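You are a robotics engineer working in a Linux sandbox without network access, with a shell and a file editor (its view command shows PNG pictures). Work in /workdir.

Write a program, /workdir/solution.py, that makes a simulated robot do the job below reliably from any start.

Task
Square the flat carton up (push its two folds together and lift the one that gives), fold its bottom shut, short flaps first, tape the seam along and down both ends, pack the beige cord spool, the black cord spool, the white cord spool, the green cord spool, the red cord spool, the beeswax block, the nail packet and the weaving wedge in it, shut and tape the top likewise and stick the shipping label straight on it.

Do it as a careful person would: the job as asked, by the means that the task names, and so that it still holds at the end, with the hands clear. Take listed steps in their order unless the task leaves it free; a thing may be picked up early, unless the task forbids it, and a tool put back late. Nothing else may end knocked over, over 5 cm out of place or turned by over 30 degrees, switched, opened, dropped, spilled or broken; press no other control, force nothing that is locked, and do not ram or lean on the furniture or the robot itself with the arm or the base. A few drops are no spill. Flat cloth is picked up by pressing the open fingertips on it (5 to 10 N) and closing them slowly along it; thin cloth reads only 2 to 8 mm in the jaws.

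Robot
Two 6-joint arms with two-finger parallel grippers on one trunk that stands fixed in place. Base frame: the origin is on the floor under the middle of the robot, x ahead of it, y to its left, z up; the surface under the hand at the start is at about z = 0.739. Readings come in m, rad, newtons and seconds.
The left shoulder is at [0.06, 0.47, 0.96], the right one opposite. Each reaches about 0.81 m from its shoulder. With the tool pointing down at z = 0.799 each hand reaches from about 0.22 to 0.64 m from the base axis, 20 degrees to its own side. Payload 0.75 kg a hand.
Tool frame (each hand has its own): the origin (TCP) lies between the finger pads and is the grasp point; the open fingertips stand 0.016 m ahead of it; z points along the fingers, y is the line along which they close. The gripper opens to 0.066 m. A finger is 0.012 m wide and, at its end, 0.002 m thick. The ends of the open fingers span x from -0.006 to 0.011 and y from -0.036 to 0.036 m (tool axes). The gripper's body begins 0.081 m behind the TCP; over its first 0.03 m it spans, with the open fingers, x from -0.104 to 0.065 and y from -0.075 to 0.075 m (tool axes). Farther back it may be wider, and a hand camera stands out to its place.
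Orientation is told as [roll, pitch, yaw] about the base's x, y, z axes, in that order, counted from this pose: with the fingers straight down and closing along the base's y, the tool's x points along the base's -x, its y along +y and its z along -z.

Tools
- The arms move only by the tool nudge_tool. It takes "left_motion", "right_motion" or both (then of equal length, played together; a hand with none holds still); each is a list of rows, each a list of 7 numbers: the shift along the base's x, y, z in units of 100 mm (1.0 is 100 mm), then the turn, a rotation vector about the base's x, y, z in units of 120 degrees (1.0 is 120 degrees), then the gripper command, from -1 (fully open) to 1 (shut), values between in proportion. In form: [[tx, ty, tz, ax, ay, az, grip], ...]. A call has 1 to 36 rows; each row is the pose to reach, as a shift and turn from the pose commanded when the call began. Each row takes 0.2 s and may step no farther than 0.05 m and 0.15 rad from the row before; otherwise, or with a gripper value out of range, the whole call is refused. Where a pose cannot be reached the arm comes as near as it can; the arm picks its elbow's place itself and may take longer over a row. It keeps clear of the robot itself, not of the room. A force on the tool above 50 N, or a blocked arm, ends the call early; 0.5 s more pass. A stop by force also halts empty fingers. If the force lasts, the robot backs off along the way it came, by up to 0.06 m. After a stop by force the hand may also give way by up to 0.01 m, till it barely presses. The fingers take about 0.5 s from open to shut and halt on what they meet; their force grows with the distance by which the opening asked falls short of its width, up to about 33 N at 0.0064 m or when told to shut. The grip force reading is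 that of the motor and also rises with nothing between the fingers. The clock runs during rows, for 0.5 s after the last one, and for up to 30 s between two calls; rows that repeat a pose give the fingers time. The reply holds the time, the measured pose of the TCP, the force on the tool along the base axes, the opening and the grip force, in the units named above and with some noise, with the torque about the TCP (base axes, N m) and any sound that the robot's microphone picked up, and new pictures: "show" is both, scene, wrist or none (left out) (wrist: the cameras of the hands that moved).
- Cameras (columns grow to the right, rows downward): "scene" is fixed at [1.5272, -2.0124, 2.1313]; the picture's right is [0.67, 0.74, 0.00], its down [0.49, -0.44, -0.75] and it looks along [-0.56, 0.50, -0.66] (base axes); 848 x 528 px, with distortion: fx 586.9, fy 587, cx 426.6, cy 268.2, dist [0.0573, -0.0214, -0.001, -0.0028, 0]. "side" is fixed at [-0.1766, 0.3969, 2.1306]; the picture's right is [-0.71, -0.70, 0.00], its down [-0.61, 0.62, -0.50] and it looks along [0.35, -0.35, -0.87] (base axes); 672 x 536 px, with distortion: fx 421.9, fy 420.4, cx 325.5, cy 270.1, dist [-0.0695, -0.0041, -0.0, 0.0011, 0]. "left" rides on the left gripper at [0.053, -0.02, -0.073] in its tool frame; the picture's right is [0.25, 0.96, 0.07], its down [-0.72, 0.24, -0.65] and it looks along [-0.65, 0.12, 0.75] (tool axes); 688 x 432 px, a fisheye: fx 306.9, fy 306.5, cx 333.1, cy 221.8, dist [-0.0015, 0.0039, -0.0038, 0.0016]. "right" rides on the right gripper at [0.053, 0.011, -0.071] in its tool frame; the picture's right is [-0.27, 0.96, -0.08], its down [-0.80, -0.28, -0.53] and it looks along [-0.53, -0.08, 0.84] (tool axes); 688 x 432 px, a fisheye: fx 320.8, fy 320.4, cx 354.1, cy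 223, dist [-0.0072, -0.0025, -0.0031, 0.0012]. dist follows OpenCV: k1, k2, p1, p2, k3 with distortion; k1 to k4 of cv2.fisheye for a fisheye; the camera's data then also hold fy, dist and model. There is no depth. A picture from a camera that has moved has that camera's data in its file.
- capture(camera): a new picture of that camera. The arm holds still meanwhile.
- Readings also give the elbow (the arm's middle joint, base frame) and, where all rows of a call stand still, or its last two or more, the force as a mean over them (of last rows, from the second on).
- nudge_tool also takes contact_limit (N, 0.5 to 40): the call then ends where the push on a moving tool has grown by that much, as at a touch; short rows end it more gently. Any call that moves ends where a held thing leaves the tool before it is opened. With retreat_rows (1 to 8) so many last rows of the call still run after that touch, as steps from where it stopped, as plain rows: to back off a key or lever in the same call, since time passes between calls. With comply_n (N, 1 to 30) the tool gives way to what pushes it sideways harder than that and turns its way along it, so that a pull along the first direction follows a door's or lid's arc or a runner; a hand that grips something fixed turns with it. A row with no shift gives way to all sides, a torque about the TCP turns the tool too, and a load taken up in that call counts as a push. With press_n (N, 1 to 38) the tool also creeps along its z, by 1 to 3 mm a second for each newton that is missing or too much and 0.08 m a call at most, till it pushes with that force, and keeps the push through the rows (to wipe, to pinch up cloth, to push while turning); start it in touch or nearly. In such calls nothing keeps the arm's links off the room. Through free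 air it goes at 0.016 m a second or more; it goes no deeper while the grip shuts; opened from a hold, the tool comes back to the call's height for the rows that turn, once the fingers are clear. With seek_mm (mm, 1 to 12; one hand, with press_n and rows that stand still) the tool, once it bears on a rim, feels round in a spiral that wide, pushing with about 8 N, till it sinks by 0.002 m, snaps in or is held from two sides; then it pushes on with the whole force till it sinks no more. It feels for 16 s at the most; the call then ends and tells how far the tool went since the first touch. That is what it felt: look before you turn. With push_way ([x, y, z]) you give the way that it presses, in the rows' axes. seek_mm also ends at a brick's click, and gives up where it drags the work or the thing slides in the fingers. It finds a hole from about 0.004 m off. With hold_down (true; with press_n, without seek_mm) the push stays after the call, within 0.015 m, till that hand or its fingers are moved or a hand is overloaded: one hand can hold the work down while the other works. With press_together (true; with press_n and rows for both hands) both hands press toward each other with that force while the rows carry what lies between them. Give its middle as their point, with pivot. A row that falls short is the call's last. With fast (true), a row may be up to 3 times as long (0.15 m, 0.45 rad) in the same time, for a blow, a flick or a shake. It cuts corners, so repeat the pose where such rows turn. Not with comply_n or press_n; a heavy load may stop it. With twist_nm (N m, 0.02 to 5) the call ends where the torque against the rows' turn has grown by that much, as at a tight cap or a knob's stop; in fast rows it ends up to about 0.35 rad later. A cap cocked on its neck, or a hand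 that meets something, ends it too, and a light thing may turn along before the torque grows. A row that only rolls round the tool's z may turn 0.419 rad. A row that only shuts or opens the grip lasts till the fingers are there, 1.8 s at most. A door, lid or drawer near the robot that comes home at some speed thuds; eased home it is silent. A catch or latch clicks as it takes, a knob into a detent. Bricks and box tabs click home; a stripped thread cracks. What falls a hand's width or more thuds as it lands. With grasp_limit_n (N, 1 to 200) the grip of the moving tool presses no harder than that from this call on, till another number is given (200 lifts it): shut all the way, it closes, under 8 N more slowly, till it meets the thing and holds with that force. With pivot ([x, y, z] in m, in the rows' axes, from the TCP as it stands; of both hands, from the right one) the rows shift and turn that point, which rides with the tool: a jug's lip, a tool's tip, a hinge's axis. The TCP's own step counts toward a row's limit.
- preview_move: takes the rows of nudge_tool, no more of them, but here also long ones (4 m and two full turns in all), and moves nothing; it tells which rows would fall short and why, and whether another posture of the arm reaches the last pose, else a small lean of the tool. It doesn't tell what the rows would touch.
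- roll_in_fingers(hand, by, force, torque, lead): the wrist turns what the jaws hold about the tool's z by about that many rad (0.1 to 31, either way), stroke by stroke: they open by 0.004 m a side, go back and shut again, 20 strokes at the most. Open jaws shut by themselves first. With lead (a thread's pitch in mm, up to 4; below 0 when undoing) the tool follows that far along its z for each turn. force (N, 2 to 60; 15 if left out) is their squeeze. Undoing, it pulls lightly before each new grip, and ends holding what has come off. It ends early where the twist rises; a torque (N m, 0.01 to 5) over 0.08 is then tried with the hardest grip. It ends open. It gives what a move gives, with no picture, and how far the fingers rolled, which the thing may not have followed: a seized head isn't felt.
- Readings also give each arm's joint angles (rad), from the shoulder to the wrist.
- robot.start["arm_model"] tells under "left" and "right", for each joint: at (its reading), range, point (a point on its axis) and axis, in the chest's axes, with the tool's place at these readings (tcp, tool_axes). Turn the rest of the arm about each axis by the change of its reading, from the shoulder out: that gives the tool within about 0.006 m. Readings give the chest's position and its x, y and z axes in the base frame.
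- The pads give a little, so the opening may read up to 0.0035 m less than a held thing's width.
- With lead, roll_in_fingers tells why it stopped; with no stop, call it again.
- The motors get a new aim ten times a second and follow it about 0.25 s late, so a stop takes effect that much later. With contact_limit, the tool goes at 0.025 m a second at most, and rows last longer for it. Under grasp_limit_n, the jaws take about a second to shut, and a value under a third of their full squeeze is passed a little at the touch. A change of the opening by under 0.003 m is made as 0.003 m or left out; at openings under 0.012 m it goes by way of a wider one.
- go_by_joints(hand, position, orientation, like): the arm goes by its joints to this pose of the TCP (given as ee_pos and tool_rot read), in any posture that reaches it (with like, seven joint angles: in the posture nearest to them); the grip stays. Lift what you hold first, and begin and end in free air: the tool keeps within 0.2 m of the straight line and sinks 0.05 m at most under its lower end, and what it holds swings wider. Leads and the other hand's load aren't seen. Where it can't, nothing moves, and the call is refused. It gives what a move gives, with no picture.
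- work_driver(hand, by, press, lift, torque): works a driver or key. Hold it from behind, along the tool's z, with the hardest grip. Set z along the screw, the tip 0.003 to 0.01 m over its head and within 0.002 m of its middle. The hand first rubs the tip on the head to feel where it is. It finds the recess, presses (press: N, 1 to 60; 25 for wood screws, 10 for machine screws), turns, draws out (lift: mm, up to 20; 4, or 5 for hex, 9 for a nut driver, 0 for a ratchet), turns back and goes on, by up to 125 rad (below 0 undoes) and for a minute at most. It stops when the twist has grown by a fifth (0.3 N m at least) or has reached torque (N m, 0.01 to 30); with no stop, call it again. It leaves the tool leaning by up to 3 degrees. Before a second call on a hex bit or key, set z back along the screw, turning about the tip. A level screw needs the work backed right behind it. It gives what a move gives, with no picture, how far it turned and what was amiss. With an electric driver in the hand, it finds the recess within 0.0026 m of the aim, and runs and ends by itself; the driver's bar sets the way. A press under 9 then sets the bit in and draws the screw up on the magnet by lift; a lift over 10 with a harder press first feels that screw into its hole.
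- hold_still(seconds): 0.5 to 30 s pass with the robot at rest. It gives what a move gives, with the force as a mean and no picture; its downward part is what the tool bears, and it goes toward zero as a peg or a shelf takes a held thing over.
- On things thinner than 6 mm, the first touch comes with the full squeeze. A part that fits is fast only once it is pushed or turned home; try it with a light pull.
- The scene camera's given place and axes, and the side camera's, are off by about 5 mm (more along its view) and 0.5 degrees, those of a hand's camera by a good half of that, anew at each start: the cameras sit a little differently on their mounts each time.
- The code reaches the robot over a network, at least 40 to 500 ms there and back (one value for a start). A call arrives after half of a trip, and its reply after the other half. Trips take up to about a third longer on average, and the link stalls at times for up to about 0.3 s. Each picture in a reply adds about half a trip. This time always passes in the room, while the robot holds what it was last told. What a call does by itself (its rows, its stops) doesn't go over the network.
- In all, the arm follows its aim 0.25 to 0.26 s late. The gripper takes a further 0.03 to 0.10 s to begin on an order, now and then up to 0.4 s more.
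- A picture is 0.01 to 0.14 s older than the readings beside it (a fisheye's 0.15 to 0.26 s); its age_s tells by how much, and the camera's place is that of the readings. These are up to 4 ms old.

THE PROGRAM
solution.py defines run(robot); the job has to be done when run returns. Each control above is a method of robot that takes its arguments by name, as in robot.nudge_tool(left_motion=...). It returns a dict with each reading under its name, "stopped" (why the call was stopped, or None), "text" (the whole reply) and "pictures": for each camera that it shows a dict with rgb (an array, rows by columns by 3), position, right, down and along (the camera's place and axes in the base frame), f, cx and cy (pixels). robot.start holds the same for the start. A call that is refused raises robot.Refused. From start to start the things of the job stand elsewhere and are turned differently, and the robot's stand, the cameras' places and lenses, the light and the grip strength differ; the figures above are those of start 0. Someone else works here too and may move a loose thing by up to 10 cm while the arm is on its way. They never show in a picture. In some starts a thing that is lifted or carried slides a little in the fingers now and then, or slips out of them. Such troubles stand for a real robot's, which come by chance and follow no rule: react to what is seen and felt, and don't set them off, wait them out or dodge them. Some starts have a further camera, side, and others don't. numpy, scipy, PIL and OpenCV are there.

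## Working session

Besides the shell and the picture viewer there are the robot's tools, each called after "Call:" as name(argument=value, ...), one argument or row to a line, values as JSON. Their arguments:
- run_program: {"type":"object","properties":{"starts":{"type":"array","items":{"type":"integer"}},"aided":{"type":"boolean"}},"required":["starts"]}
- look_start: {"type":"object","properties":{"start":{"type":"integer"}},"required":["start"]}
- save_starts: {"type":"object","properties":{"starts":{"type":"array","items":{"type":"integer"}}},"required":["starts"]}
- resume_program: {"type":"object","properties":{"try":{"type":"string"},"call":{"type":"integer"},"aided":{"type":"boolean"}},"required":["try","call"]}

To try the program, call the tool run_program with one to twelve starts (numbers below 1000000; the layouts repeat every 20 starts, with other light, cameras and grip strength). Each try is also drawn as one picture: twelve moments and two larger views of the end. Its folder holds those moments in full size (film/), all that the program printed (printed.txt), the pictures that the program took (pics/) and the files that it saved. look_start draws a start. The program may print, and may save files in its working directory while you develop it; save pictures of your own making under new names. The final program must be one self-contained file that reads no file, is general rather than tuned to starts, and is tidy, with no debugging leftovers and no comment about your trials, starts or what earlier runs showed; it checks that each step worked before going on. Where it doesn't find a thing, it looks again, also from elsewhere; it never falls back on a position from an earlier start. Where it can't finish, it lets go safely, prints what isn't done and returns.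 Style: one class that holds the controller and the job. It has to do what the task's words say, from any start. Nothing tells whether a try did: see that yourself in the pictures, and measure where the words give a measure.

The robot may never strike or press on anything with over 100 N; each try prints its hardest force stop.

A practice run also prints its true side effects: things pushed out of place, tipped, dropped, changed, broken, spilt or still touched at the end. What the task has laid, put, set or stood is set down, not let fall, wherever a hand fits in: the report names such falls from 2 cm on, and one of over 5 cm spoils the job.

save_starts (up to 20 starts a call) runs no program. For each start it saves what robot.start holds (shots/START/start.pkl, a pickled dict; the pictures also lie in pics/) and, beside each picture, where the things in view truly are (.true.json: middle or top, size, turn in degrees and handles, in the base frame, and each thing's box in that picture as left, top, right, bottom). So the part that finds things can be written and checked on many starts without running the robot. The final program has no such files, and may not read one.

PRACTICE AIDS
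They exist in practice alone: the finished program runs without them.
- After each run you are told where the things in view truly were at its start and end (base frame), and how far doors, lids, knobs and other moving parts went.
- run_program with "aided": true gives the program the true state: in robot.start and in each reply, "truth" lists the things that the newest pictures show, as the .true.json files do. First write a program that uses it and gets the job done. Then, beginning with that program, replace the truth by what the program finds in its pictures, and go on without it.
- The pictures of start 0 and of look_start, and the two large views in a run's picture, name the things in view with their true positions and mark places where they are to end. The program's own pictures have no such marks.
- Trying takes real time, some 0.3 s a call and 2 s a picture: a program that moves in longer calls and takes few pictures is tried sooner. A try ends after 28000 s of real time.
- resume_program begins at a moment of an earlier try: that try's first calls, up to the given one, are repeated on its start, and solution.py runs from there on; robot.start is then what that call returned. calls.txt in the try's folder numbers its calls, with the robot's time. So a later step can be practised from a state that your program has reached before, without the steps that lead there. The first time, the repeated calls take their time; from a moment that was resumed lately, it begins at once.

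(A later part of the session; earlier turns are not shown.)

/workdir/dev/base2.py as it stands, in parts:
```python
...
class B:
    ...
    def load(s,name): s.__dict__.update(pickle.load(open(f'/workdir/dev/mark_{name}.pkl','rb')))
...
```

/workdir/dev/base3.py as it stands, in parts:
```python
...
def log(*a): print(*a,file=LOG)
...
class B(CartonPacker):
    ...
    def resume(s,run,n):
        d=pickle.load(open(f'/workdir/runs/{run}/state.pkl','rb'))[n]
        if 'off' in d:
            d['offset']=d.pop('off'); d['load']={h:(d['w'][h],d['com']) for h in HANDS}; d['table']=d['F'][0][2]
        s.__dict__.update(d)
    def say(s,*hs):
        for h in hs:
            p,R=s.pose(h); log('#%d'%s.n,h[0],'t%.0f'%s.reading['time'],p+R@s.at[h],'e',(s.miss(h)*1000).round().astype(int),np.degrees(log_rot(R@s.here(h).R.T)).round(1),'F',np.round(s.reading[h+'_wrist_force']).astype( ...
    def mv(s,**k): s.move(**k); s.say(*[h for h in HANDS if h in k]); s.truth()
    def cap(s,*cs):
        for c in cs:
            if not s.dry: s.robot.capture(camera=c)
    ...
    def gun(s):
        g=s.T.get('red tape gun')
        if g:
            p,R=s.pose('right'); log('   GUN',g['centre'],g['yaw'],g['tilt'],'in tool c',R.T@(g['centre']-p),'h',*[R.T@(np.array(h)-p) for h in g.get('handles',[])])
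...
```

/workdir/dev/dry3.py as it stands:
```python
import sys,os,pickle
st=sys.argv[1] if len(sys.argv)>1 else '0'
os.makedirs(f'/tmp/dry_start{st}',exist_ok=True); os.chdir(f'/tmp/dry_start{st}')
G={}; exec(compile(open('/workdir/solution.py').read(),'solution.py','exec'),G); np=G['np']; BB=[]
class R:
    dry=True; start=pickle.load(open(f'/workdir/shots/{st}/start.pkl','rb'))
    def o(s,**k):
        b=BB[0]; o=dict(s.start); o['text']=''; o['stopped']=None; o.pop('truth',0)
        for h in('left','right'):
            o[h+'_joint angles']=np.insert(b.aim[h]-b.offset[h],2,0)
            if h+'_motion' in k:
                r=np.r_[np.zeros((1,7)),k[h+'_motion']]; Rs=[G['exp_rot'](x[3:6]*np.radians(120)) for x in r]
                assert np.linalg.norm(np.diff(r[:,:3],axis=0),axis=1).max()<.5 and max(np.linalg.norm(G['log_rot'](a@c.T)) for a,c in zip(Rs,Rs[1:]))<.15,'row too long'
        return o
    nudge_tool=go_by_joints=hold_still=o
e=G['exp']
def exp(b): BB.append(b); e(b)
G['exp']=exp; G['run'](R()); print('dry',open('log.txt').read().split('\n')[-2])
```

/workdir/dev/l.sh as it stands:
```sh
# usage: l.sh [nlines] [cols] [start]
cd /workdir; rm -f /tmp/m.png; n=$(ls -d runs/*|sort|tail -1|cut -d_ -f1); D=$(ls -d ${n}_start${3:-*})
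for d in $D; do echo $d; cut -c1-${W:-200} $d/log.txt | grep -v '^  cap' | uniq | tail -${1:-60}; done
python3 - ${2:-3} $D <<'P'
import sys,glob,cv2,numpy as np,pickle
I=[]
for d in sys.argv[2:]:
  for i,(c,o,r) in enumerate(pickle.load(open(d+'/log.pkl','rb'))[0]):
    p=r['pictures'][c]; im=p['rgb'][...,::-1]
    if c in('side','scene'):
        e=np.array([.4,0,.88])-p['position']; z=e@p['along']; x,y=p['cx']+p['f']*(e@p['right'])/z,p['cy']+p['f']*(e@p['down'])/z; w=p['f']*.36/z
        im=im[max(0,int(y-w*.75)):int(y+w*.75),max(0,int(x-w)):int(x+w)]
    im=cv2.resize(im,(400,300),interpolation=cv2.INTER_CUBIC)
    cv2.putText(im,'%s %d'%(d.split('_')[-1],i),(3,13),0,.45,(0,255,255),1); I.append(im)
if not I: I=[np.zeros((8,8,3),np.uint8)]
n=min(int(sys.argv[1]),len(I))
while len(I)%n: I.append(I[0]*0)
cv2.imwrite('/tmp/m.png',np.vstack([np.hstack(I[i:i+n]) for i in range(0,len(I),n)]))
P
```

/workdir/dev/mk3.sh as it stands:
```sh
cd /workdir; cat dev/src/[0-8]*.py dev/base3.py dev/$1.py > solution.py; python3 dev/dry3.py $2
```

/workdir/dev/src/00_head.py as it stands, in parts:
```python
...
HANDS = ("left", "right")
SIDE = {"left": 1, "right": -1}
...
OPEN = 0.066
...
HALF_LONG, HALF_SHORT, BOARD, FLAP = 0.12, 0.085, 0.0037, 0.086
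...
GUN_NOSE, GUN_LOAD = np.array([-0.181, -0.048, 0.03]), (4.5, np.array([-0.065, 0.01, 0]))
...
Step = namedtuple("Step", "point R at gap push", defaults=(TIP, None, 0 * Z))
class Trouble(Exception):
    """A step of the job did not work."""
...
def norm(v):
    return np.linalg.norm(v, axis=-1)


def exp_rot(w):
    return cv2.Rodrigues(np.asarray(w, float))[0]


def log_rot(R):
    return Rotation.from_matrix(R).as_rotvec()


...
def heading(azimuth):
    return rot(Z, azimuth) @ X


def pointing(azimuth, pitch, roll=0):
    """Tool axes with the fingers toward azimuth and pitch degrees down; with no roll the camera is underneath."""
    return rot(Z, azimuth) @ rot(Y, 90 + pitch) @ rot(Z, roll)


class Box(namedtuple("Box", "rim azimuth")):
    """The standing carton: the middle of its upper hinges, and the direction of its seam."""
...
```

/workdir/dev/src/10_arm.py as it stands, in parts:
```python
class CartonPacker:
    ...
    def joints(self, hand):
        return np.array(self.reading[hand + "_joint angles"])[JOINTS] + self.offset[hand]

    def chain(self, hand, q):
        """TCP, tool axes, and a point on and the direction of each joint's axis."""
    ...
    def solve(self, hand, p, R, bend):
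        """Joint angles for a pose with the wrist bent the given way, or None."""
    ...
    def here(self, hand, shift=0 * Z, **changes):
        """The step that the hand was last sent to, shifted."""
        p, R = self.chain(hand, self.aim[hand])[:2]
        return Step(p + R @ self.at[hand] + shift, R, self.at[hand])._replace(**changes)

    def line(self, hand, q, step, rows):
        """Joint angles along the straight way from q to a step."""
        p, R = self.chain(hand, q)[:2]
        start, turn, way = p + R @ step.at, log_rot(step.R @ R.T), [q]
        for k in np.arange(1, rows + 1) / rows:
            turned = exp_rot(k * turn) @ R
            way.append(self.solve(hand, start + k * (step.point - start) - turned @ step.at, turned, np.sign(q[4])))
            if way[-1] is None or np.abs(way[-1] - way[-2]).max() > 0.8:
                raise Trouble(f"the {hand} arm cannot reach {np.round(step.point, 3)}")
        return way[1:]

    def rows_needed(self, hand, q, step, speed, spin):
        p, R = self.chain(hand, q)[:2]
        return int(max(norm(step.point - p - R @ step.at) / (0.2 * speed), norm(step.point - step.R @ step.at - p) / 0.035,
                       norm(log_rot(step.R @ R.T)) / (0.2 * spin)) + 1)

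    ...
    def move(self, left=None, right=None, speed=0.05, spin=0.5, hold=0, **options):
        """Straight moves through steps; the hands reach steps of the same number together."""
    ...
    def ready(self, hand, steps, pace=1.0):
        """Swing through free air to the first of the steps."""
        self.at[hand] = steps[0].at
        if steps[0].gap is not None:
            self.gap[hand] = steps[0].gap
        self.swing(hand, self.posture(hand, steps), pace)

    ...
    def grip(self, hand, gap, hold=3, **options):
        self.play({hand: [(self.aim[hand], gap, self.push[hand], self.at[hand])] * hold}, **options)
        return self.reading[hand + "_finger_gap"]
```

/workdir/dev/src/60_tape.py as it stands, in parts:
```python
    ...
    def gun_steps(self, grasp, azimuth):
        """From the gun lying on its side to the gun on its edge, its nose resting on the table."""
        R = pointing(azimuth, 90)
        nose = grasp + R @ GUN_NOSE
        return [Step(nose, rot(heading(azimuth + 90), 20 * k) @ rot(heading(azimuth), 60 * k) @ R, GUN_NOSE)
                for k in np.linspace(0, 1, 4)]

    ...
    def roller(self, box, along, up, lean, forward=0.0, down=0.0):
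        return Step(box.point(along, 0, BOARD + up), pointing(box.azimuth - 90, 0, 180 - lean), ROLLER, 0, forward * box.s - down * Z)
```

View /workdir/start0/pics/000_scene.png

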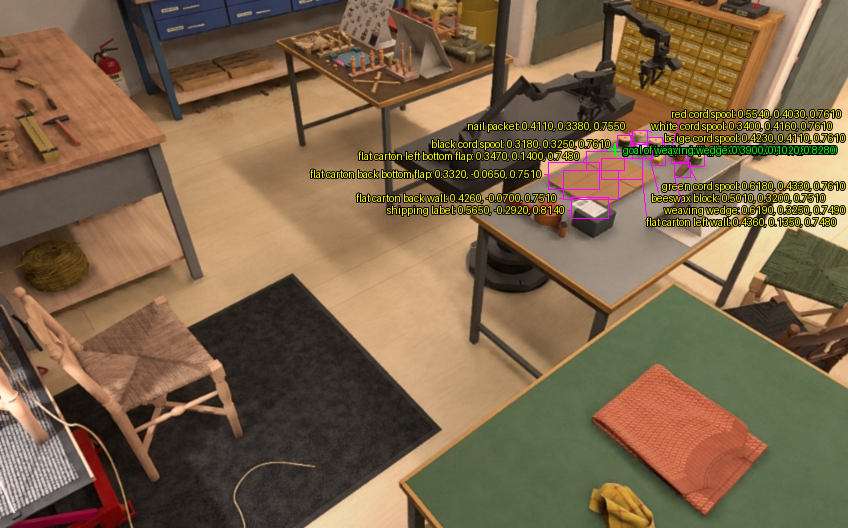

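View /workdir/start0/pics/000_side.png

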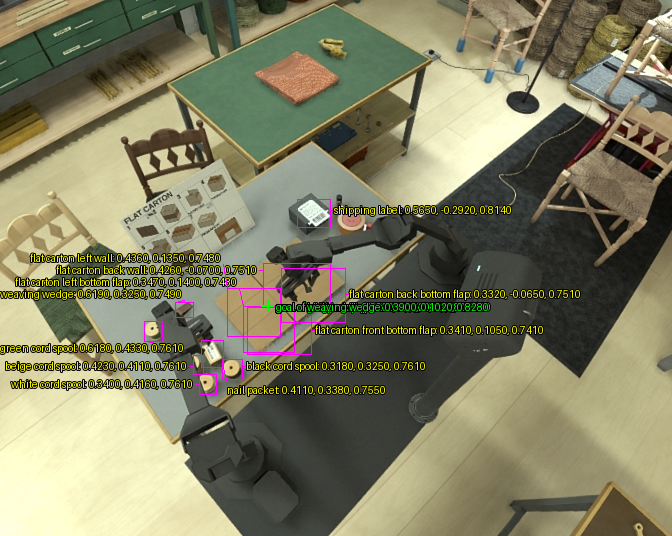

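```bash
cd /workdir && cat > dev/off.py <<'E'
# offline helper: from off import *
import sys,os,pickle,glob
os.makedirs('/tmp/dry_start0',exist_ok=True); os.chdir('/tmp/dry_start0')
exec(''.join(open(f).read() for f in sorted(glob.glob('/workdir/dev/src/[0-8]*.py'))))
np.set_printoptions(precision=3,suppress=True,linewidth=200)
class _R: start=pickle.load(open('/workdir/shots/0/start.pkl','rb'))
b=CartonPacker(_R()); b.table=.739
E
cat > /tmp/a.py <<'E'
import sys; sys.path.insert(0,'/workdir/dev')
from off import *
def corner(hand, box, out=0.0, up=0.0,psi=55,pitch=30):
    sign, toward = SIDE[hand], box.azimuth - psi
    point = box.point(sign * (HALF_LONG - 0.0233), sign * (HALF_SHORT - 0.0153), up - 0.035)
    return Step(point + sign * out * heading(toward), pointing(toward + 90 + 90 * sign, pitch), gap=OPEN)
box=Box(np.array([.347,-.023,.926]),123); goal=np.array([.39,-.05,.926])
boxes = [Box(box.rim + k * (goal - box.rim), box.azimuth + k * (175 - box.azimuth)) for k in np.linspace(0, 1, 5)]
for h in HANDS:
  for s in [corner(h, box, 0.065, 0.13), corner(h, box, 0.06)] + [corner(h, x) for x in boxes]+ [corner(h, boxes[-1], 0.05), corner(h, boxes[-1], 0.05, 0.13)]:
    p=s.point-s.R@s.at; print(h,s.point,s.R[:,2],'%.3f'%norm(p-.2*s.R[:,2]-b.shoulder[h]),[b.solve(h,p,s.R,k) for k in(1,-1)])
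E
python3 /tmp/a.py
```

```text
left [0.377 0.156 1.021] [-0.324 -0.803 -0.5  ] 0.446 [array([ 0.353,  0.247,  1.683,  1.067,  1.419, -1.899]), array([ 0.353,  0.247,  1.683, -2.075, -1.419,  1.243])]
left [0.375 0.152 0.891] [-0.324 -0.803 -0.5  ] 0.414 [array([ 0.365,  0.467,  1.834,  1.154,  1.243, -2.236]), array([ 0.365,  0.467,  1.834, -1.987, -1.243,  0.906])]
left [0.353 0.096 0.891] [-0.324 -0.803 -0.5  ] 0.417 [array([ 0.511,  0.475,  1.82 ,  1.232,  1.145, -2.186]), array([ 0.511,  0.475,  1.82 , -1.909, -1.145,  0.955])]
left [0.337 0.088 0.891] [-0.135 -0.855 -0.5  ] 0.368 [array([ 0.58 ,  0.357,  2.034,  1.468,  0.917, -2.241]), array([ 0.58 ,  0.357,  2.034, -1.674, -0.917,  0.901])]
left [0.322 0.073 0.891] [ 0.06  -0.864 -0.5  ] 0.330 [array([ 0.708,  0.27 ,  2.186,  1.815,  0.689, -2.353]), array([ 0.708,  0.27 ,  2.186, -1.327, -0.689,  0.789])]
left [0.309 0.053 0.891] [ 0.253 -0.828 -0.5  ] 0.312 [array([ 0.89 ,  0.23 ,  2.255,  2.365,  0.481, -2.624]), array([ 0.89 ,  0.23 ,  2.255, -0.777, -0.481,  0.517])]
left [0.3   0.028 0.891] [ 0.433 -0.75  -0.5  ] 0.321 [None, array([ 1.089,  0.25 ,  2.22 ,  0.099, -0.377, -0.071])]
left [0.275 0.071 0.891] [ 0.433 -0.75  -0.5  ] 0.272 [None, array([ 1.097,  0.137,  2.408,  0.099, -0.451, -0.064])]
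left [0.275 0.071 1.021] [ 0.433 -0.75  -0.5  ] 0.318 [array([ 1.097, -0.194,  2.231, -0.64 ,  0.072,  0.664]), array([ 1.097, -0.194,  2.231,  2.501, -0.072, -2.477])]
right [ 0.317 -0.202  1.021] [ 0.324  0.803 -0.5  ] 0.272 [array([ 0.474, -0.393,  2.408,  1.279,  0.633, -1.622]), array([ 0.474, -0.393,  2.408, -1.862, -0.633,  1.519])]
right [ 0.319 -0.198  0.891] [ 0.324  0.803 -0.5  ] 0.219 [array([ 0.489,  0.01 ,  2.599,  2.089,  0.695, -2.607]), array([ 0.489,  0.01 ,  2.599, -1.052, -0.695,  0.535])]
right [ 0.341 -0.142  0.891] [ 0.324  0.803 -0.5  ] 0.267 [array([ 0.636,  0.125,  2.426,  2.206,  0.598, -2.598]), array([ 0.636,  0.125,  2.426, -0.935, -0.598,  0.544])]
right [ 0.379 -0.147  0.891] [ 0.135  0.855 -0.5  ] 0.325 [array([ 0.451,  0.258,  2.206,  1.672,  0.796, -2.338]), array([ 0.451,  0.258,  2.206, -1.47 , -0.796,  0.804])]
right [ 0.415 -0.146  0.891] [-0.06   0.864 -0.5  ] 0.396 [array([ 0.362,  0.424,  1.912,  1.348,  1.016, -2.194]), array([ 0.362,  0.424,  1.912, -1.793, -1.016,  0.948])]
right [ 0.45  -0.139  0.891] [-0.253  0.828 -0.5  ] 0.471 [array([ 0.334,  0.616,  1.554,  1.143,  1.257, -2.092]), array([ 0.334,  0.616,  1.554, -1.999, -1.257,  1.05 ])]
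right [ 0.48  -0.128  0.891] [-0.433  0.75  -0.5  ] 0.546 [array([ 0.341,  0.854,  1.096,  1.02 ,  1.531, -1.988]), array([ 0.341,  0.854,  1.096, -2.121, -1.531,  1.154])]
right [ 0.505 -0.171  0.891] [-0.433  0.75  -0.5  ] 0.557 [array([ 0.253,  0.9  ,  1.007,  0.989,  1.625, -1.996]), array([ 0.253,  0.9  ,  1.007, -2.152, -1.625,  1.146])]
right [ 0.505 -0.171  1.021] [-0.433  0.75  -0.5  ] 0.581 [array([ 0.253,  0.791,  0.771,  1.033,  1.809, -1.701]), array([ 0.253,  0.791,  0.771, -2.109, -1.809,  1.44 ])]
```

```bash
cd /workdir && python3 - <<'E'
import re
s=open('dev/src/10_arm.py').read()
a=s.index('    def line(self'); z=s.index('    def rows_needed')
s=s[:a]+'''    def nearest(self, hand, p, R, q):
        """The joint angles for a pose that lie nearest to q."""
        found = [x for x in (self.solve(hand, p, R, bend) for bend in (1, -1)) if x is not None]
        if not found:
            raise Trouble(f"the {hand} arm cannot reach {np.round(p, 3)}")
        return min(found, key=lambda x: np.abs(x - q).max())

    def line(self, hand, q, step, rows):
        """Joint angles along the straight way from q to a step; where the wrist is nearly straight, by the joints."""
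        p, R = self.chain(hand, q)[:2]
        start, turn, way = p + R @ step.at, log_rot(step.R @ R.T), [q]
        shares = np.arange(1, rows + 1) / rows
        end = self.nearest(hand, step.point - step.R @ step.at, step.R, q)
        if (q[4] * end[4] < 0 or min(abs(q[4]), abs(end[4])) < 0.2) and np.abs(end - q)[3:].max() < 1.7:
            return [q + k * (end - q) for k in shares]
        for k in shares:
            turned = exp_rot(k * turn) @ R
            way.append(self.nearest(hand, start + k * (step.point - start) - turned @ step.at, turned, way[-1]))
            if np.abs(way[-1] - way[-2]).max() > 0.8:
                raise Trouble(f"the {hand} wrist cannot follow the way to {np.round(step.point, 3)}")
        return way[1:]

'''+s[z:]
open('dev/src/10_arm.py','w').write(s)
E
sh dev/mk3.sh f6
```

```text
dry END 65
```

Call:
resume_program(
  try="040_start0",
  call=46,
  aided=true,
)

```text
start 0: the program ran to its end; ended at 221 s after 21 calls; force stops 0; side effects: mo carton back bottom is still touched; mo carton front bottom is still touched; mo gun is still touched; picture: runs/048_start0/film.png
truly, at the start (base frame, m): flat carton middle [0.435, 0.1, 0.741], turned -93.0 degrees; beige cord spool middle [0.423, 0.411, 0.761], turned -72.0 degrees; flat carton inside top [0.39, 0.102, 0.828], turned -93.0 degrees; black cord spool middle [0.318, 0.325, 0.761], turned -52.0 degrees; white cord spool middle [0.34, 0.416, 0.761], turned 34.0 degrees; green cord spool middle [0.618, 0.433, 0.761], turned 58.0 degrees; red cord spool middle [0.554, 0.403, 0.761], turned 98.0 degrees; beeswax block middle [0.501, 0.32, 0.751], turned -81.0 degrees; nail packet middle [0.411, 0.338, 0.755], turned -13.0 degrees; weaving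 wedge middle [0.619, 0.325, 0.749], turned -83.0 degrees; shipping label middle [0.565, -0.292, 0.814], turned -93.0 degrees; flat carton back bottom flap middle [0.332, -0.065, 0.751], turned to 0.0 degrees (shut 90.0, open 0.0); flat carton front bottom flap middle [0.341, 0.105, 0.741], turned to 0.0 degrees (shut 90.0, open 0.0); flat carton left bottom flap middle [0.347, 0.14, 0.748], turned to 0.0 degrees (shut 90.0, open 0.0); flat carton back wall middle [0.426, -0.07, 0.751], turned to 178.0 degrees (shut 90.0, open 0.0); flat carton left wall middle [0.436, 0.135, 0.748], turned to 2.0 degrees (shut 90.0, open 0.0)
truly, at the end (base frame, m): flat carton middle [0.386, -0.139, 0.876], turned -3.0 degrees; beige cord spool middle [0.423, 0.411, 0.761], turned -72.0 degrees; flat carton inside top [0.391, -0.052, 0.92], turned -3.0 degrees; white cord spool middle [0.34, 0.416, 0.761], turned 34.0 degrees; green cord spool middle [0.618, 0.433, 0.761], turned 58.0 degrees; red cord spool middle [0.554, 0.403, 0.761], turned 98.0 degrees; beeswax block middle [0.501, 0.32, 0.751], turned -81.0 degrees; nail packet middle [0.411, 0.338, 0.755], turned -13.0 degrees; weaving wedge middle [0.619, 0.325, 0.749], turned -83.0 degrees; shipping label middle [0.565, -0.293, 0.814], turned -93.0 degrees; flat carton left bottom flap middle [0.313, -0.048, 0.923], turned to 89.7 degrees (shut 90.0, open 0.0); flat carton front bottom flap middle [0.388, -0.096, 0.927], turned to 88.8 degrees (shut 90.0, open 0.0); flat carton back bottom flap middle [0.395, -0.008, 0.927], turned to 89.0 degrees (shut 90.0, open 0.0); red tape gun middle [0.569, -0.008, 0.955], turned 104.0 degrees; flat carton left wall middle [0.27, -0.045, 0.876], turned to 89.5 degrees (shut 90.0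, open 0.0); flat carton right bottom flap middle [0.47, -0.057, 0.923], turned to 89.7 degrees (shut 90.0, open 0.0)
truly, parts that move: flat carton back bottom flap turns from 90 (shut) to 0 (open) degrees: 0 at the start, 0 to 90.3 on the way, 89 at the end; flat carton front bottom flap turns from 90 (shut) to 0 (open) degrees: 0 at the start, 0 to 90.3 on the way, 88.8 at the end; flat carton left bottom flap turns from 90 (shut) to 0 (open) degrees: 0 at the start, 0 to 90 on the way, 89.7 at the end; flat carton back wall turns from 90 (shut) to 0 (open) degrees: 178 at the start, 90.1 to 178 on the way, 90.4 at the end; flat carton left wall turns from 90 (shut) to 0 (open) degrees: 2 at the start, 2 to 89.9 on the way, 89.5 at the end; flat carton right bottom flap turns from 90 (shut) to 0 (open) degrees: 87.3 at the start, 87.1 to 90 on the way, 89.7 at the end; flat carton right wall turns from 90 (shut) to 0 (open) degrees: 89.9 at the start, 89.7 to 89.9 on the way, 89.7 at the end
```

```bash
cd /workdir && sh dev/l.sh 50 3
```

```text
runs/048_start0
   TRUTH 90 [0.347, -0.023, 0.92] -57.0 bB=46 lB=87 fB=50 rB=87 bW=90
   TRUTH 90 [0.39, -0.05, 0.92] -3.0 fB=50 rB=87 bB=44 lB=88 rW=90 lW=90
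#56 l t187 [ 0.343 -0.05   0.933] e [-2 -3  3] [ 0.  -0.5 -0.7] F [-1 -5 22] gap65 q [ 1.3  0.7  1.1 -0.7  1.2  1.4]
   TRUTH 90 [0.391, -0.051, 0.92] -4.0 lB=90 fB=90 bB=90 lW=90 bW=90 rB=90
#62 r t207 [ 0.556 -0.455  0.935] e [-1 -4 -4] [-0.7  0.8 -0.6] F [ 2 -1 -8] gap22 q [-0.4  0.3  1.5  0.8  2.  -0.2]
   GUN [0.456, -0.425, 1.031] 41.0 79 in tool c [-0.057  0.019  0.036] h [ 0.02   0.004 -0.017]
#64 r t213 [ 0.553 -0.057  0.969] e [-2  1  0] [-0.5  0.2  0.4] F [-9 -4 -5] gap22 q [0.4 0.7 0.9 1.6 1.1 1.4]
   GUN [0.586, -0.021, 1.108] 76.0 122 in tool c [-0.051  0.017  0.037] h [ 0.027  0.002 -0.015]
#65 r t216 [ 0.542 -0.06   0.866] e [-3 -2 -4] [-0.5  0.6  0.3] F [-7 -2 -3] gap22 q [0.4 0.8 1.  1.7 1.1 1.3]
   TRUTH 90 [0.391, -0.051, 0.92] -4.0 lB=90 fB=90 bB=90 lW=90 bW=90
#66 r t219 [ 0.5   -0.049  0.82 ] e [-25   8 -49] [-2.   5.7  1.5] F [ 34  15 -17] gap22 q [0.4 0.8 1.1 1.7 1.1 1.3]
   TRUTH 90 [0.391, -0.052, 0.92] -3.0 lB=90 fB=90 bB=90 lW=90 rB=90
   GUN [0.567, -0.009, 0.944] 101.0 121 in tool c [-0.052  0.016  0.036] h [ 0.027  0.002 -0.015]
   TEXT #67: stopped in row 6 (right hand): the arm was blocked; the commanded pose is now the measured one
FAIL #67 [('exp', 412), ('mv', 376), ('move', 242), ('play', 228)] Trouble('stopped in row 6 (right hand): the arm was blocked; the commanded pose is now the measured one')
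```

View /tmp/m.png

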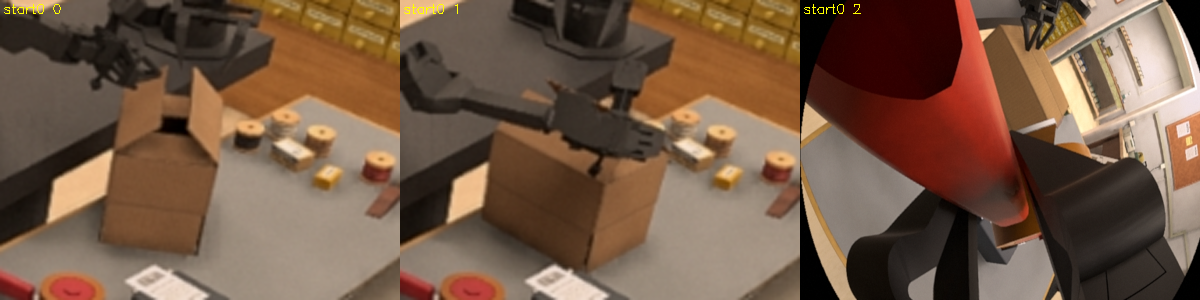

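```bash
cd /workdir; cat dev/f5.py; cat runs/047_start0/log.txt | cut -c1-170; cat runs/048_start0/calls.txt | tail -22 | cut -c1-100; ls runs/048_start0/film; cat dev/g0.py
```

```text
def exp(b):
    b.resume('043_start0',50); zt=b.table; H=np.array([.322,-.429,zt]); az=6.5
    for z,d in((.03,.05),(.03,.025),(.024,.025),(.018,.05),(.03,0)):
        b.cap('right'); g=b.T.get('red tape gun')
        if g: H[:2]=g['handles'][0][:2]; az=g['yaw']
        a=rot(Z,az)@X; bb=np.cross(Z,a); R=tool_axes(-Z,bb); P=H+d*a+z*Z; log(z,d)
        b.move(right=[Step(P+.05*Z,R,0*Z,.05),Step(P,R,0*Z)],speed=.1); b.grip('right',0,hold=5); b.say('right')
        b.move(right=b.here('right',.05*Z),speed=.1,hold=5); b.gun(); b.move(right=b.here('right',-.048*Z)); b.grip('right',.05); b.move(right=b.here('right',.1*Z),speed=.1)
0.03 0.05
#53 r t173 [ 0.373 -0.423  0.769] e [1 0 0] [ 0.2 -0.4 -0.2] F [-1 -1  6] gap22 q [0.1 0.3 2.2 0.  0.6 0. ]
   GUN [0.411, -0.4, 0.816] 6.0 0 in tool c [-0.043  0.02   0.002] h [0.05  0.002 0.001]
0.03 0.025
#60 r t186 [ 0.343 -0.424  0.769] e [-1  1  0] [ 0.1 -0.2 -0.3] F [-2 -1  1] gap22 q [0.2 0.3 2.4 0.  0.5 0.1]
   GUN [0.409, -0.396, 0.801] 6.0 13 in tool c [-0.069  0.019  0.018] h [ 0.022  0.001 -0.002]
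0.024 0.025
#67 r t199 [ 0.345 -0.423  0.763] e [1 1 0] [-0.1 -0.5 -0.5] F [0 0 2] gap22 q [ 0.2  0.3  2.3 -0.   0.5  0.1]
   GUN [0.41, -0.397, 0.801] 6.0 13 in tool c [-0.07   0.019  0.012] h [ 0.02   0.001 -0.009]
0.018 0.05
#74 r t213 [ 0.37  -0.421  0.758] e [1 1 1] [ 0.1 -0.3 -0.2] F [ 0  0 12] gap22 q [0.2 0.4 2.3 0.  0.5 0.1]
   GUN [0.413, -0.397, 0.804] 6.0 14 in tool c [-0.048  0.02   0.002] h [ 0.043  0.001 -0.02 ]
0.03 0
#81 r t226 [ 0.323 -0.424  0.77 ] e [2 1 1] [ 0.1 -0.3 -0.1] F [0 0 3] gap22 q [0.2 0.2 2.4 0.  0.5 0.1]
   GUN [0.411, -0.396, 0.798] 6.0 12 in tool c [-0.092  0.018  0.022] h [-0.     0.001  0.003]
END 85
46 154.6 s capture
47 155.2 s capture
48 157.1 s nudge_tool
49 164.2 s nudge_tool
50 168.7 s nudge_tool
51 170.7 s nudge_tool
52 177.7 s nudge_tool
53 179.6 s nudge_tool
54 180.0 s capture
55 183.4 s nudge_tool
56 186.7 s nudge_tool
57 192.4 s nudge_tool
58 194.4 s nudge_tool
59 196.5 s nudge_tool
60 198.7 s nudge_tool
61 203.7 s nudge_tool
62 206.8 s nudge_tool
63 207.2 s capture
64 213.1 s nudge_tool
65 216.4 s nudge_tool
66 218.6 s nudge_tool
67 220.7 s nudge_tool
00_154s.png
01_155s.png
02_155s.png
03_164s.png
04_178s.png
05_180s.png
06_180s.png
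07_192s.png
08_204s.png
09_216s.png
10_216s.png
11_221s.png
G=rot(Y,32); ROL=np.array([.033,.002,-.035])+G@[-.231,-.0375,0]
def frame(b):
    if 'inside' not in b.T: return np.array([.371,.022,.929]),rot(Z,33)@Y,rot(Z,33)@X
    i=b.T['inside']; s=rot(Z,i['yaw']+180)@X; return np.array([*i['top'][:2],b.table+.1905]),s,np.cross(s,Z)
def gunner(b):
    M,s,n=frame(b)
    def g(ds,dz,f=0*Z,lean=10): return Step(M+ds*s+dz*Z,rot(-n,lean)@tool_axes(n,-s)@G.T,ROL,0,f)
    return M,s,n,g
```

View /workdir/runs/048_start0/film.png

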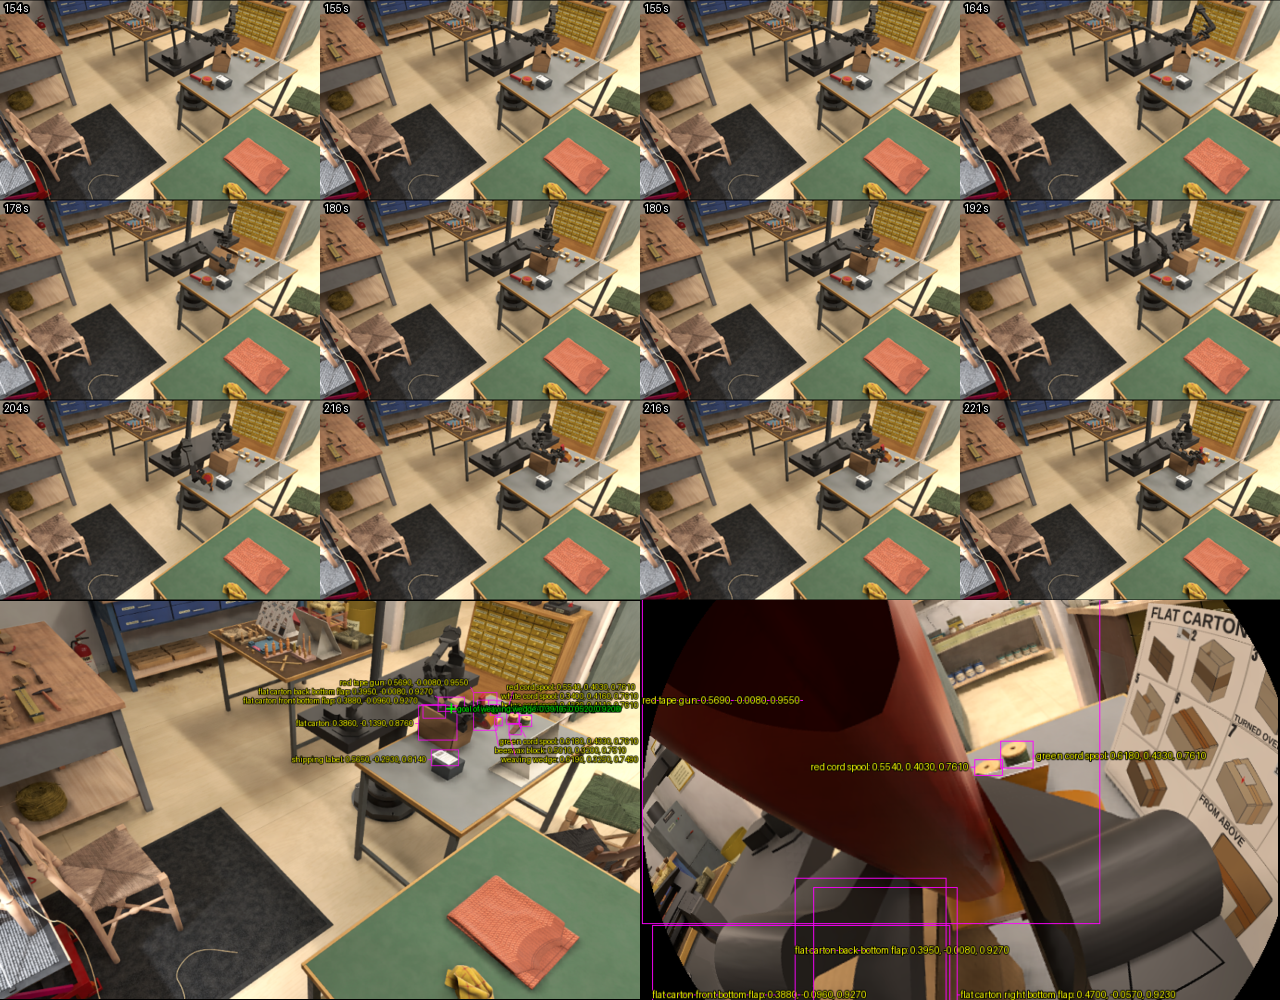

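```bash
cd /workdir && cat > dev/f7.py <<'E'
def exp(b):
    b.resume('048_start0',59); b.cap('right'); b.gun(); b.say('right')
    grasp=np.array([.322,-.429,b.table+.03])+.05*heading(6.5)
    b.grip('right',0,hold=5); b.gun(); b.say('right'); log(b.reading['right_finger_force'])
    b.load['right']=GUN_LOAD
    roll=b.gun_steps(grasp,6.5)
    for s in roll:
        b.move(right=s,spin=.35); b.say('right'); b.gun()
    b.cap('scene','side','right')
    for d in(.02,.04,.14): b.move(right=b.here('right',d*Z),speed=.1); b.say('right'); b.gun()
E
sh dev/mk3.sh f7
```

```text
dry END 67
```

Call:
resume_program(
  try="048_start0",
  call=59,
  aided=true,
)

```text
start 0: the program ran to its end; ended at 214 s after 12 calls; force stops 0; side effects: mo carton back bottom is still touched; mo carton front bottom is still touched; mo gun is still touched; picture: runs/049_start0/film.png
truly, at the start (base frame, m): flat carton middle [0.435, 0.1, 0.741], turned -93.0 degrees; beige cord spool middle [0.423, 0.411, 0.761], turned -72.0 degrees; flat carton inside top [0.39, 0.102, 0.828], turned -93.0 degrees; black cord spool middle [0.318, 0.325, 0.761], turned -52.0 degrees; white cord spool middle [0.34, 0.416, 0.761], turned 34.0 degrees; green cord spool middle [0.618, 0.433, 0.761], turned 58.0 degrees; red cord spool middle [0.554, 0.403, 0.761], turned 98.0 degrees; beeswax block middle [0.501, 0.32, 0.751], turned -81.0 degrees; nail packet middle [0.411, 0.338, 0.755], turned -13.0 degrees; weaving wedge middle [0.619, 0.325, 0.749], turned -83.0 degrees; shipping label middle [0.565, -0.292, 0.814], turned -93.0 degrees; flat carton back bottom flap middle [0.332, -0.065, 0.751], turned to 0.0 degrees (shut 90.0, open 0.0); flat carton front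 bottom flap middle [0.341, 0.105, 0.741], turned to 0.0 degrees (shut 90.0, open 0.0); flat carton left bottom flap middle [0.347, 0.14, 0.748], turned to 0.0 degrees (shut 90.0, open 0.0); flat carton back wall middle [0.426, -0.07, 0.751], turned to 178.0 degrees (shut 90.0, open 0.0); flat carton left wall middle [0.436, 0.135, 0.748], turned to 2.0 degrees (shut 90.0, open 0.0)
truly, at the end (base frame, m): flat carton middle [0.385, -0.138, 0.876], turned -4.0 degrees; beige cord spool middle [0.423, 0.411, 0.761], turned -72.0 degrees; flat carton inside top [0.391, -0.051, 0.92], turned -4.0 degrees; black cord spool middle [0.318, 0.325, 0.761], turned -52.0 degrees; white cord spool middle [0.34, 0.416, 0.761], turned 34.0 degrees; green cord spool middle [0.618, 0.433, 0.761], turned 58.0 degrees; red cord spool middle [0.554, 0.403, 0.761], turned 98.0 degrees; beeswax block middle [0.501, 0.32, 0.751], turned -81.0 degrees; nail packet middle [0.411, 0.338, 0.755], turned -13.0 degrees; weaving wedge middle [0.619, 0.325, 0.749], turned -83.0 degrees; shipping label middle [0.565, -0.293, 0.814], turned -93.0 degrees; flat carton left bottom flap middle [0.313, -0.047, 0.922], turned to 90.0 degrees (shut 90.0, open 0.0); red tape gun middle [0.454, -0.451, 1.051], turned 6.0 degrees; flat carton front bottom flap middle [0.388, -0.095, 0.926], turned to 90.3 degrees (shut 90.0, open 0.0); flat carton back bottom flap middle [0.394, -0.008, 0.926], turned to 90.3 degrees (shut 90.0, open 0.0); flat carton back wall middle [0.397, 0.035, 0.876], turned to 90.4 degrees (shut 90.0, open 0.0)
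truly, parts that move: flat carton back bottom flap turns from 90 (shut) to 0 (open) degrees: 0 at the start, 0 to 90.3 on the way, 90.3 at the end; flat carton front bottom flap turns from 90 (shut) to 0 (open) degrees: 0 at the start, 0 to 90.3 on the way, 90.3 at the end; flat carton left bottom flap turns from 90 (shut) to 0 (open) degrees: 0 at the start, 0 to 90 on the way, 90 at the end; flat carton back wall turns from 90 (shut) to 0 (open) degrees: 178 at the start, 90.1 to 178 on the way, 90.4 at the end; flat carton left wall turns from 90 (shut) to 0 (open) degrees: 2 at the start, 2 to 89.9 on the way, 89.6 at the end; flat carton right bottom flap turns from 90 (shut) to 0 (open) degrees: 87.3 at the start, 87.1 to 87.3 on the way, 87.1 at the end; flat carton right wall turns from 90 (shut) to 0 (open) degrees: 89.9 at the start, 89.7 to 89.9 on the way, 89.7 at the end
```

```bash
cd /workdir && sh dev/l.sh 50 4
```

```text
runs/049_start0
   GUN [0.413, -0.401, 0.768] 7.0 0 in tool c [-0.042  0.019  0.003] h [0.052 0.001 0.002]
#60 r t196 [ 0.373 -0.424  0.771] e [ 2 -1  2] [-0.2 -0.6  0.1] F [ 2 -1  2] gap50 q [ 0.1  0.3  2.2 -0.   0.6  0. ]
   GUN [0.413, -0.4, 0.768] 7.0 0 in tool c [-0.042  0.02   0.002] h [0.051 0.002 0.001]
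#61 r t199 [ 0.373 -0.424  0.77 ] e [ 2 -1  1] [-0.2 -0.5  0.1] F [-2  0  2] gap22 q [ 0.1  0.3  2.2 -0.   0.6  0. ]
32.7
#62 r t200 [ 0.558 -0.452  0.742] e [ 1 -1  3] [-0.2 -0.5 -0.2] F [-1  0 -2] gap22 q [ 0.2  0.3  2.2 -0.   0.6  0. ]
   GUN [0.413, -0.4, 0.768] 6.0 0 in tool c [-0.042  0.019  0.002] h [0.051 0.002 0.001]
#63 r t202 [ 0.56  -0.453  0.742] e [ 3 -3  3] [-0.1 -0.4 -0.5] F [-5  0 -3] gap22 q [-0.1  0.3  2.1  0.4  0.9 -0.5]
   GUN [0.423, -0.412, 0.806] 6.0 21 in tool c [-0.043  0.021  0.002] h [0.05  0.003 0.002]
#64 r t205 [ 0.559 -0.454  0.742] e [ 2 -3  3] [-0.2 -0.2 -0.8] F [-5  1 -2] gap22 q [-0.3  0.5  1.9  0.6  1.3 -0.6]
   GUN [0.437, -0.431, 0.835] 6.0 42 in tool c [-0.044  0.019  0.004] h [0.049 0.003 0.003]
#65 r t207 [ 0.557 -0.453  0.739] e [ 0 -3  0] [-0.3  0.3 -0.6] F [-5  2 -2] gap22 q [-0.4  0.6  1.7  0.7  1.6 -0.6]
   GUN [0.453, -0.451, 0.854] 6.0 62 in tool c [-0.044  0.02   0.005] h [0.049 0.005 0.002]
#69 r t210 [ 0.557 -0.453  0.758] e [ 0 -3 -1] [-0.2  0.5 -0.7] F [ 1 -1 -9] gap22 q [-0.4  0.6  1.7  0.7  1.7 -0.6]
   GUN [0.454, -0.451, 0.873] 6.0 62 in tool c [-0.045  0.021  0.005] h [0.049 0.005 0.003]
#70 r t212 [ 0.558 -0.453  0.798] e [ 1 -2 -1] [-0.1  0.4 -0.4] F [ 2 -1 -8] gap22 q [-0.4  0.5  1.7  0.8  1.7 -0.5]
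   GUN [0.454, -0.451, 0.912] 7.0 62 in tool c [-0.045  0.02   0.005] h [0.049 0.005 0.004]
#71 r t214 [ 0.556 -0.454  0.938] e [ 0 -3 -1] [-0.4  0.5 -0.5] F [ 1 -1 -7] gap22 q [-0.4  0.3  1.5  0.8  2.  -0.2]
   GUN [0.454, -0.451, 1.051] 6.0 62 in tool c [-0.046  0.019  0.006] h [0.047 0.004 0.004]
END 71
```

View /tmp/m.png

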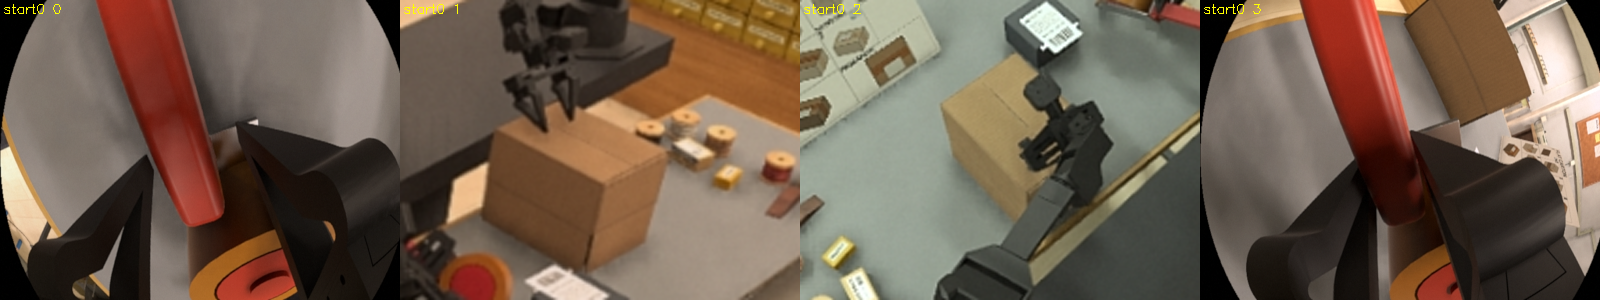

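```bash
cd /workdir; cat > dev/f8.py <<'E'
def exp(b):
    b.resume('049_start0',71); box=Box(np.array([.391,-.051,b.table+.1869]),176)
    g=lambda *a,**k:b.roller(box,*a,**k)._replace(at=np.array([-.185,-.0375,.008]))
    p1=[g(-.165,.04,10),g(-.155,-.06,0)]; p2=[g(-.136,-.06,0,8)]; p3=[g(-.136,-.035,0,7,-1)]; p4=[g(-.136,-.004,5,6,-1),g(-.134,.012,10,2.5)]; p5=[g(-.115,.014,10,1,2),g(-.1,.012,10,1,6),g(-.05,.012,10,1,6)]
    b.ready('right',p1+p2+p3+p4+p5+[g(.12,.012,45),g(.136,-.06,45)],.7); b.say('right'); b.cap('right'); b.gun()
    b.mv(right=p1)
    for p in(p2,p3,p4,p5): b.mv(right=p,speed=.025,hold=2); b.gun()
    b.cap('scene','side','left')
E
sh dev/mk3.sh f8
```

```text
dry END 77
```

Call:
resume_program(
  try="049_start0",
  call=71,
  aided=true,
)

```text
start 0: the program ran to its end; ended at 239 s after 10 calls; force stops 0; side effects: mo carton back bottom is still touched; mo carton front bottom is still touched; mo gun is still touched; picture: runs/050_start0/film.png
truly, at the start (base frame, m): flat carton middle [0.435, 0.1, 0.741], turned -93.0 degrees; beige cord spool middle [0.423, 0.411, 0.761], turned -72.0 degrees; flat carton inside top [0.39, 0.102, 0.828], turned -93.0 degrees; black cord spool middle [0.318, 0.325, 0.761], turned -52.0 degrees; white cord spool middle [0.34, 0.416, 0.761], turned 34.0 degrees; green cord spool middle [0.618, 0.433, 0.761], turned 58.0 degrees; red cord spool middle [0.554, 0.403, 0.761], turned 98.0 degrees; beeswax block middle [0.501, 0.32, 0.751], turned -81.0 degrees; nail packet middle [0.411, 0.338, 0.755], turned -13.0 degrees; weaving wedge middle [0.619, 0.325, 0.749], turned -83.0 degrees; shipping label middle [0.565, -0.292, 0.814], turned -93.0 degrees; flat carton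 back bottom flap middle [0.332, -0.065, 0.751], turned to 0.0 degrees (shut 90.0, open 0.0); flat carton front bottom flap middle [0.341, 0.105, 0.741], turned to 0.0 degrees (shut 90.0, open 0.0); flat carton left bottom flap middle [0.347, 0.14, 0.748], turned to 0.0 degrees (shut 90.0, open 0.0); flat carton back wall middle [0.426, -0.07, 0.751], turned to 178.0 degrees (shut 90.0, open 0.0); flat carton left wall middle [0.436, 0.135, 0.748], turned to 2.0 degrees (shut 90.0, open 0.0)
truly, at the end (base frame, m): flat carton middle [0.385, -0.138, 0.876], turned -3.0 degrees; beige cord spool middle [0.423, 0.411, 0.761], turned -72.0 degrees; flat carton inside top [0.391, -0.052, 0.92], turned -3.0 degrees; black cord spool middle [0.318, 0.325, 0.761], turned -52.0 degrees; white cord spool middle [0.34, 0.416, 0.761], turned 34.0 degrees; green cord spool middle [0.618, 0.433, 0.761], turned 58.0 degrees; red cord spool middle [0.554, 0.403, 0.761], turned 98.0 degrees; beeswax block middle [0.501, 0.32, 0.751], turned -81.0 degrees; nail packet middle [0.411, 0.338, 0.755], turned -13.0 degrees; weaving wedge middle [0.619, 0.325, 0.749], turned -83.0 degrees; shipping label middle [0.565, -0.293, 0.814], turned -93.0 degrees; flat carton left bottom flap middle [0.313, -0.047, 0.922], turned to 90.0 degrees (shut 90.0, open 0.0); red tape gun middle [0.469, -0.061, 1.087], turned -9.0 degrees; flat carton front bottom flap middle [0.388, -0.095, 0.926], turned to 90.3 degrees (shut 90.0, open 0.0); flat carton back bottom flap middle [0.394, -0.008, 0.926], turned to 90.3 degrees (shut 90.0, open 0.0); flat carton left wall middle [0.27, -0.044, 0.876], turned to 89.6 degrees (shut 90.0, open 0.0)
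truly, parts that move: flat carton back bottom flap turns from 90 (shut) to 0 (open) degrees: 0 at the start, 0 to 90.3 on the way, 90.3 at the end; flat carton front bottom flap turns from 90 (shut) to 0 (open) degrees: 0 at the start, 0 to 90.3 on the way, 90.3 at the end; flat carton left bottom flap turns from 90 (shut) to 0 (open) degrees: 0 at the start, 0 to 90 on the way, 90 at the end; flat carton back wall turns from 90 (shut) to 0 (open) degrees: 178 at the start, 178 to 178 on the way, 178 at the end; flat carton left wall turns from 90 (shut) to 0 (open) degrees: 2 at the start, 2 to 89.7 on the way, 89.6 at the end
```

```bash
cd /workdir && sh dev/l.sh 50 4
```

```text
runs/050_start0
#72 r t220 [ 0.551 -0.061  0.971] e [-4  1  1] [-0.3  0.3  0.3] F [-10  -5  -5] gap22 q [0.4 0.6 1.  1.6 1.1 1.4]
   GUN [0.582, -0.065, 1.123] -6.0 90 in tool c [-0.04   0.019  0.005] h [0.053 0.004 0.005]
#74 r t224 [ 0.542 -0.064  0.868] e [-3 -2 -2] [-0.5  0.5  0.3] F [-5 -2 -3] gap22 q [0.4 0.8 1.  1.7 1.1 1.3]
   TRUTH 90 [0.391, -0.052, 0.92] -4.0 lB=90 fB=90 bB=90 lW=90
#75 r t226 [ 0.523 -0.056  0.86 ] e [-4  4 -9] [-0.4 -0.1  0.7] F [13  3 -7] gap22 q [0.4 0.7 1.2 1.7 1.1 1.2]
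   TRUTH 90 [0.391, -0.052, 0.92] -3.0 lB=90 fB=90 bB=90 lW=90
   GUN [0.578, -0.061, 1.006] -111.0 89 in tool c [-0.04   0.018  0.005] h [0.054 0.001 0.005]
#76 r t228 [ 0.523 -0.054  0.887] e [-4  7 -7] [-0.4 -0.3  1. ] F [ 6  1 -9] gap22 q [0.4 0.7 1.1 1.7 1.1 1.3]
   TRUTH 90 [0.391, -0.052, 0.92] -3.0 lB=90 fB=90 bB=90 lW=90
   GUN [0.577, -0.059, 1.033] -80.0 90 in tool c [-0.04   0.018  0.005] h [0.054 0.001 0.005]
   TEXT #77: heard: rip
#77 r t232 [ 0.513 -0.054  0.934] e [-11   6  -7] [-0.3  2.4  0.6] F [11  6 -5] gap22 q [0.4 0.5 1.2 1.7 1.1 1.2]
   TRUTH 90 [0.391, -0.052, 0.92] -3.0 lB=90 fB=90 bB=90 lW=90
   GUN [0.548, -0.059, 1.085] -7.0 89 in tool c [-0.04   0.017  0.004] h [0.054 0.001 0.005]
   TEXT #78: heard: rip, rip
#78 r t237 [ 0.439 -0.055  0.936] e [-2 -1 -5] [-0.7  0.6  0.1] F [ 7  4 -1] gap22 q [0.5 0.3 1.6 1.8 1.  1. ]
   TRUTH 90 [0.391, -0.052, 0.92] -3.0 lB=90 fB=90 bB=90 lW=90
   GUN [0.469, -0.061, 1.087] -9.0 89 in tool c [-0.041  0.017  0.002] h [0.053 0.    0.002]
END 81
```

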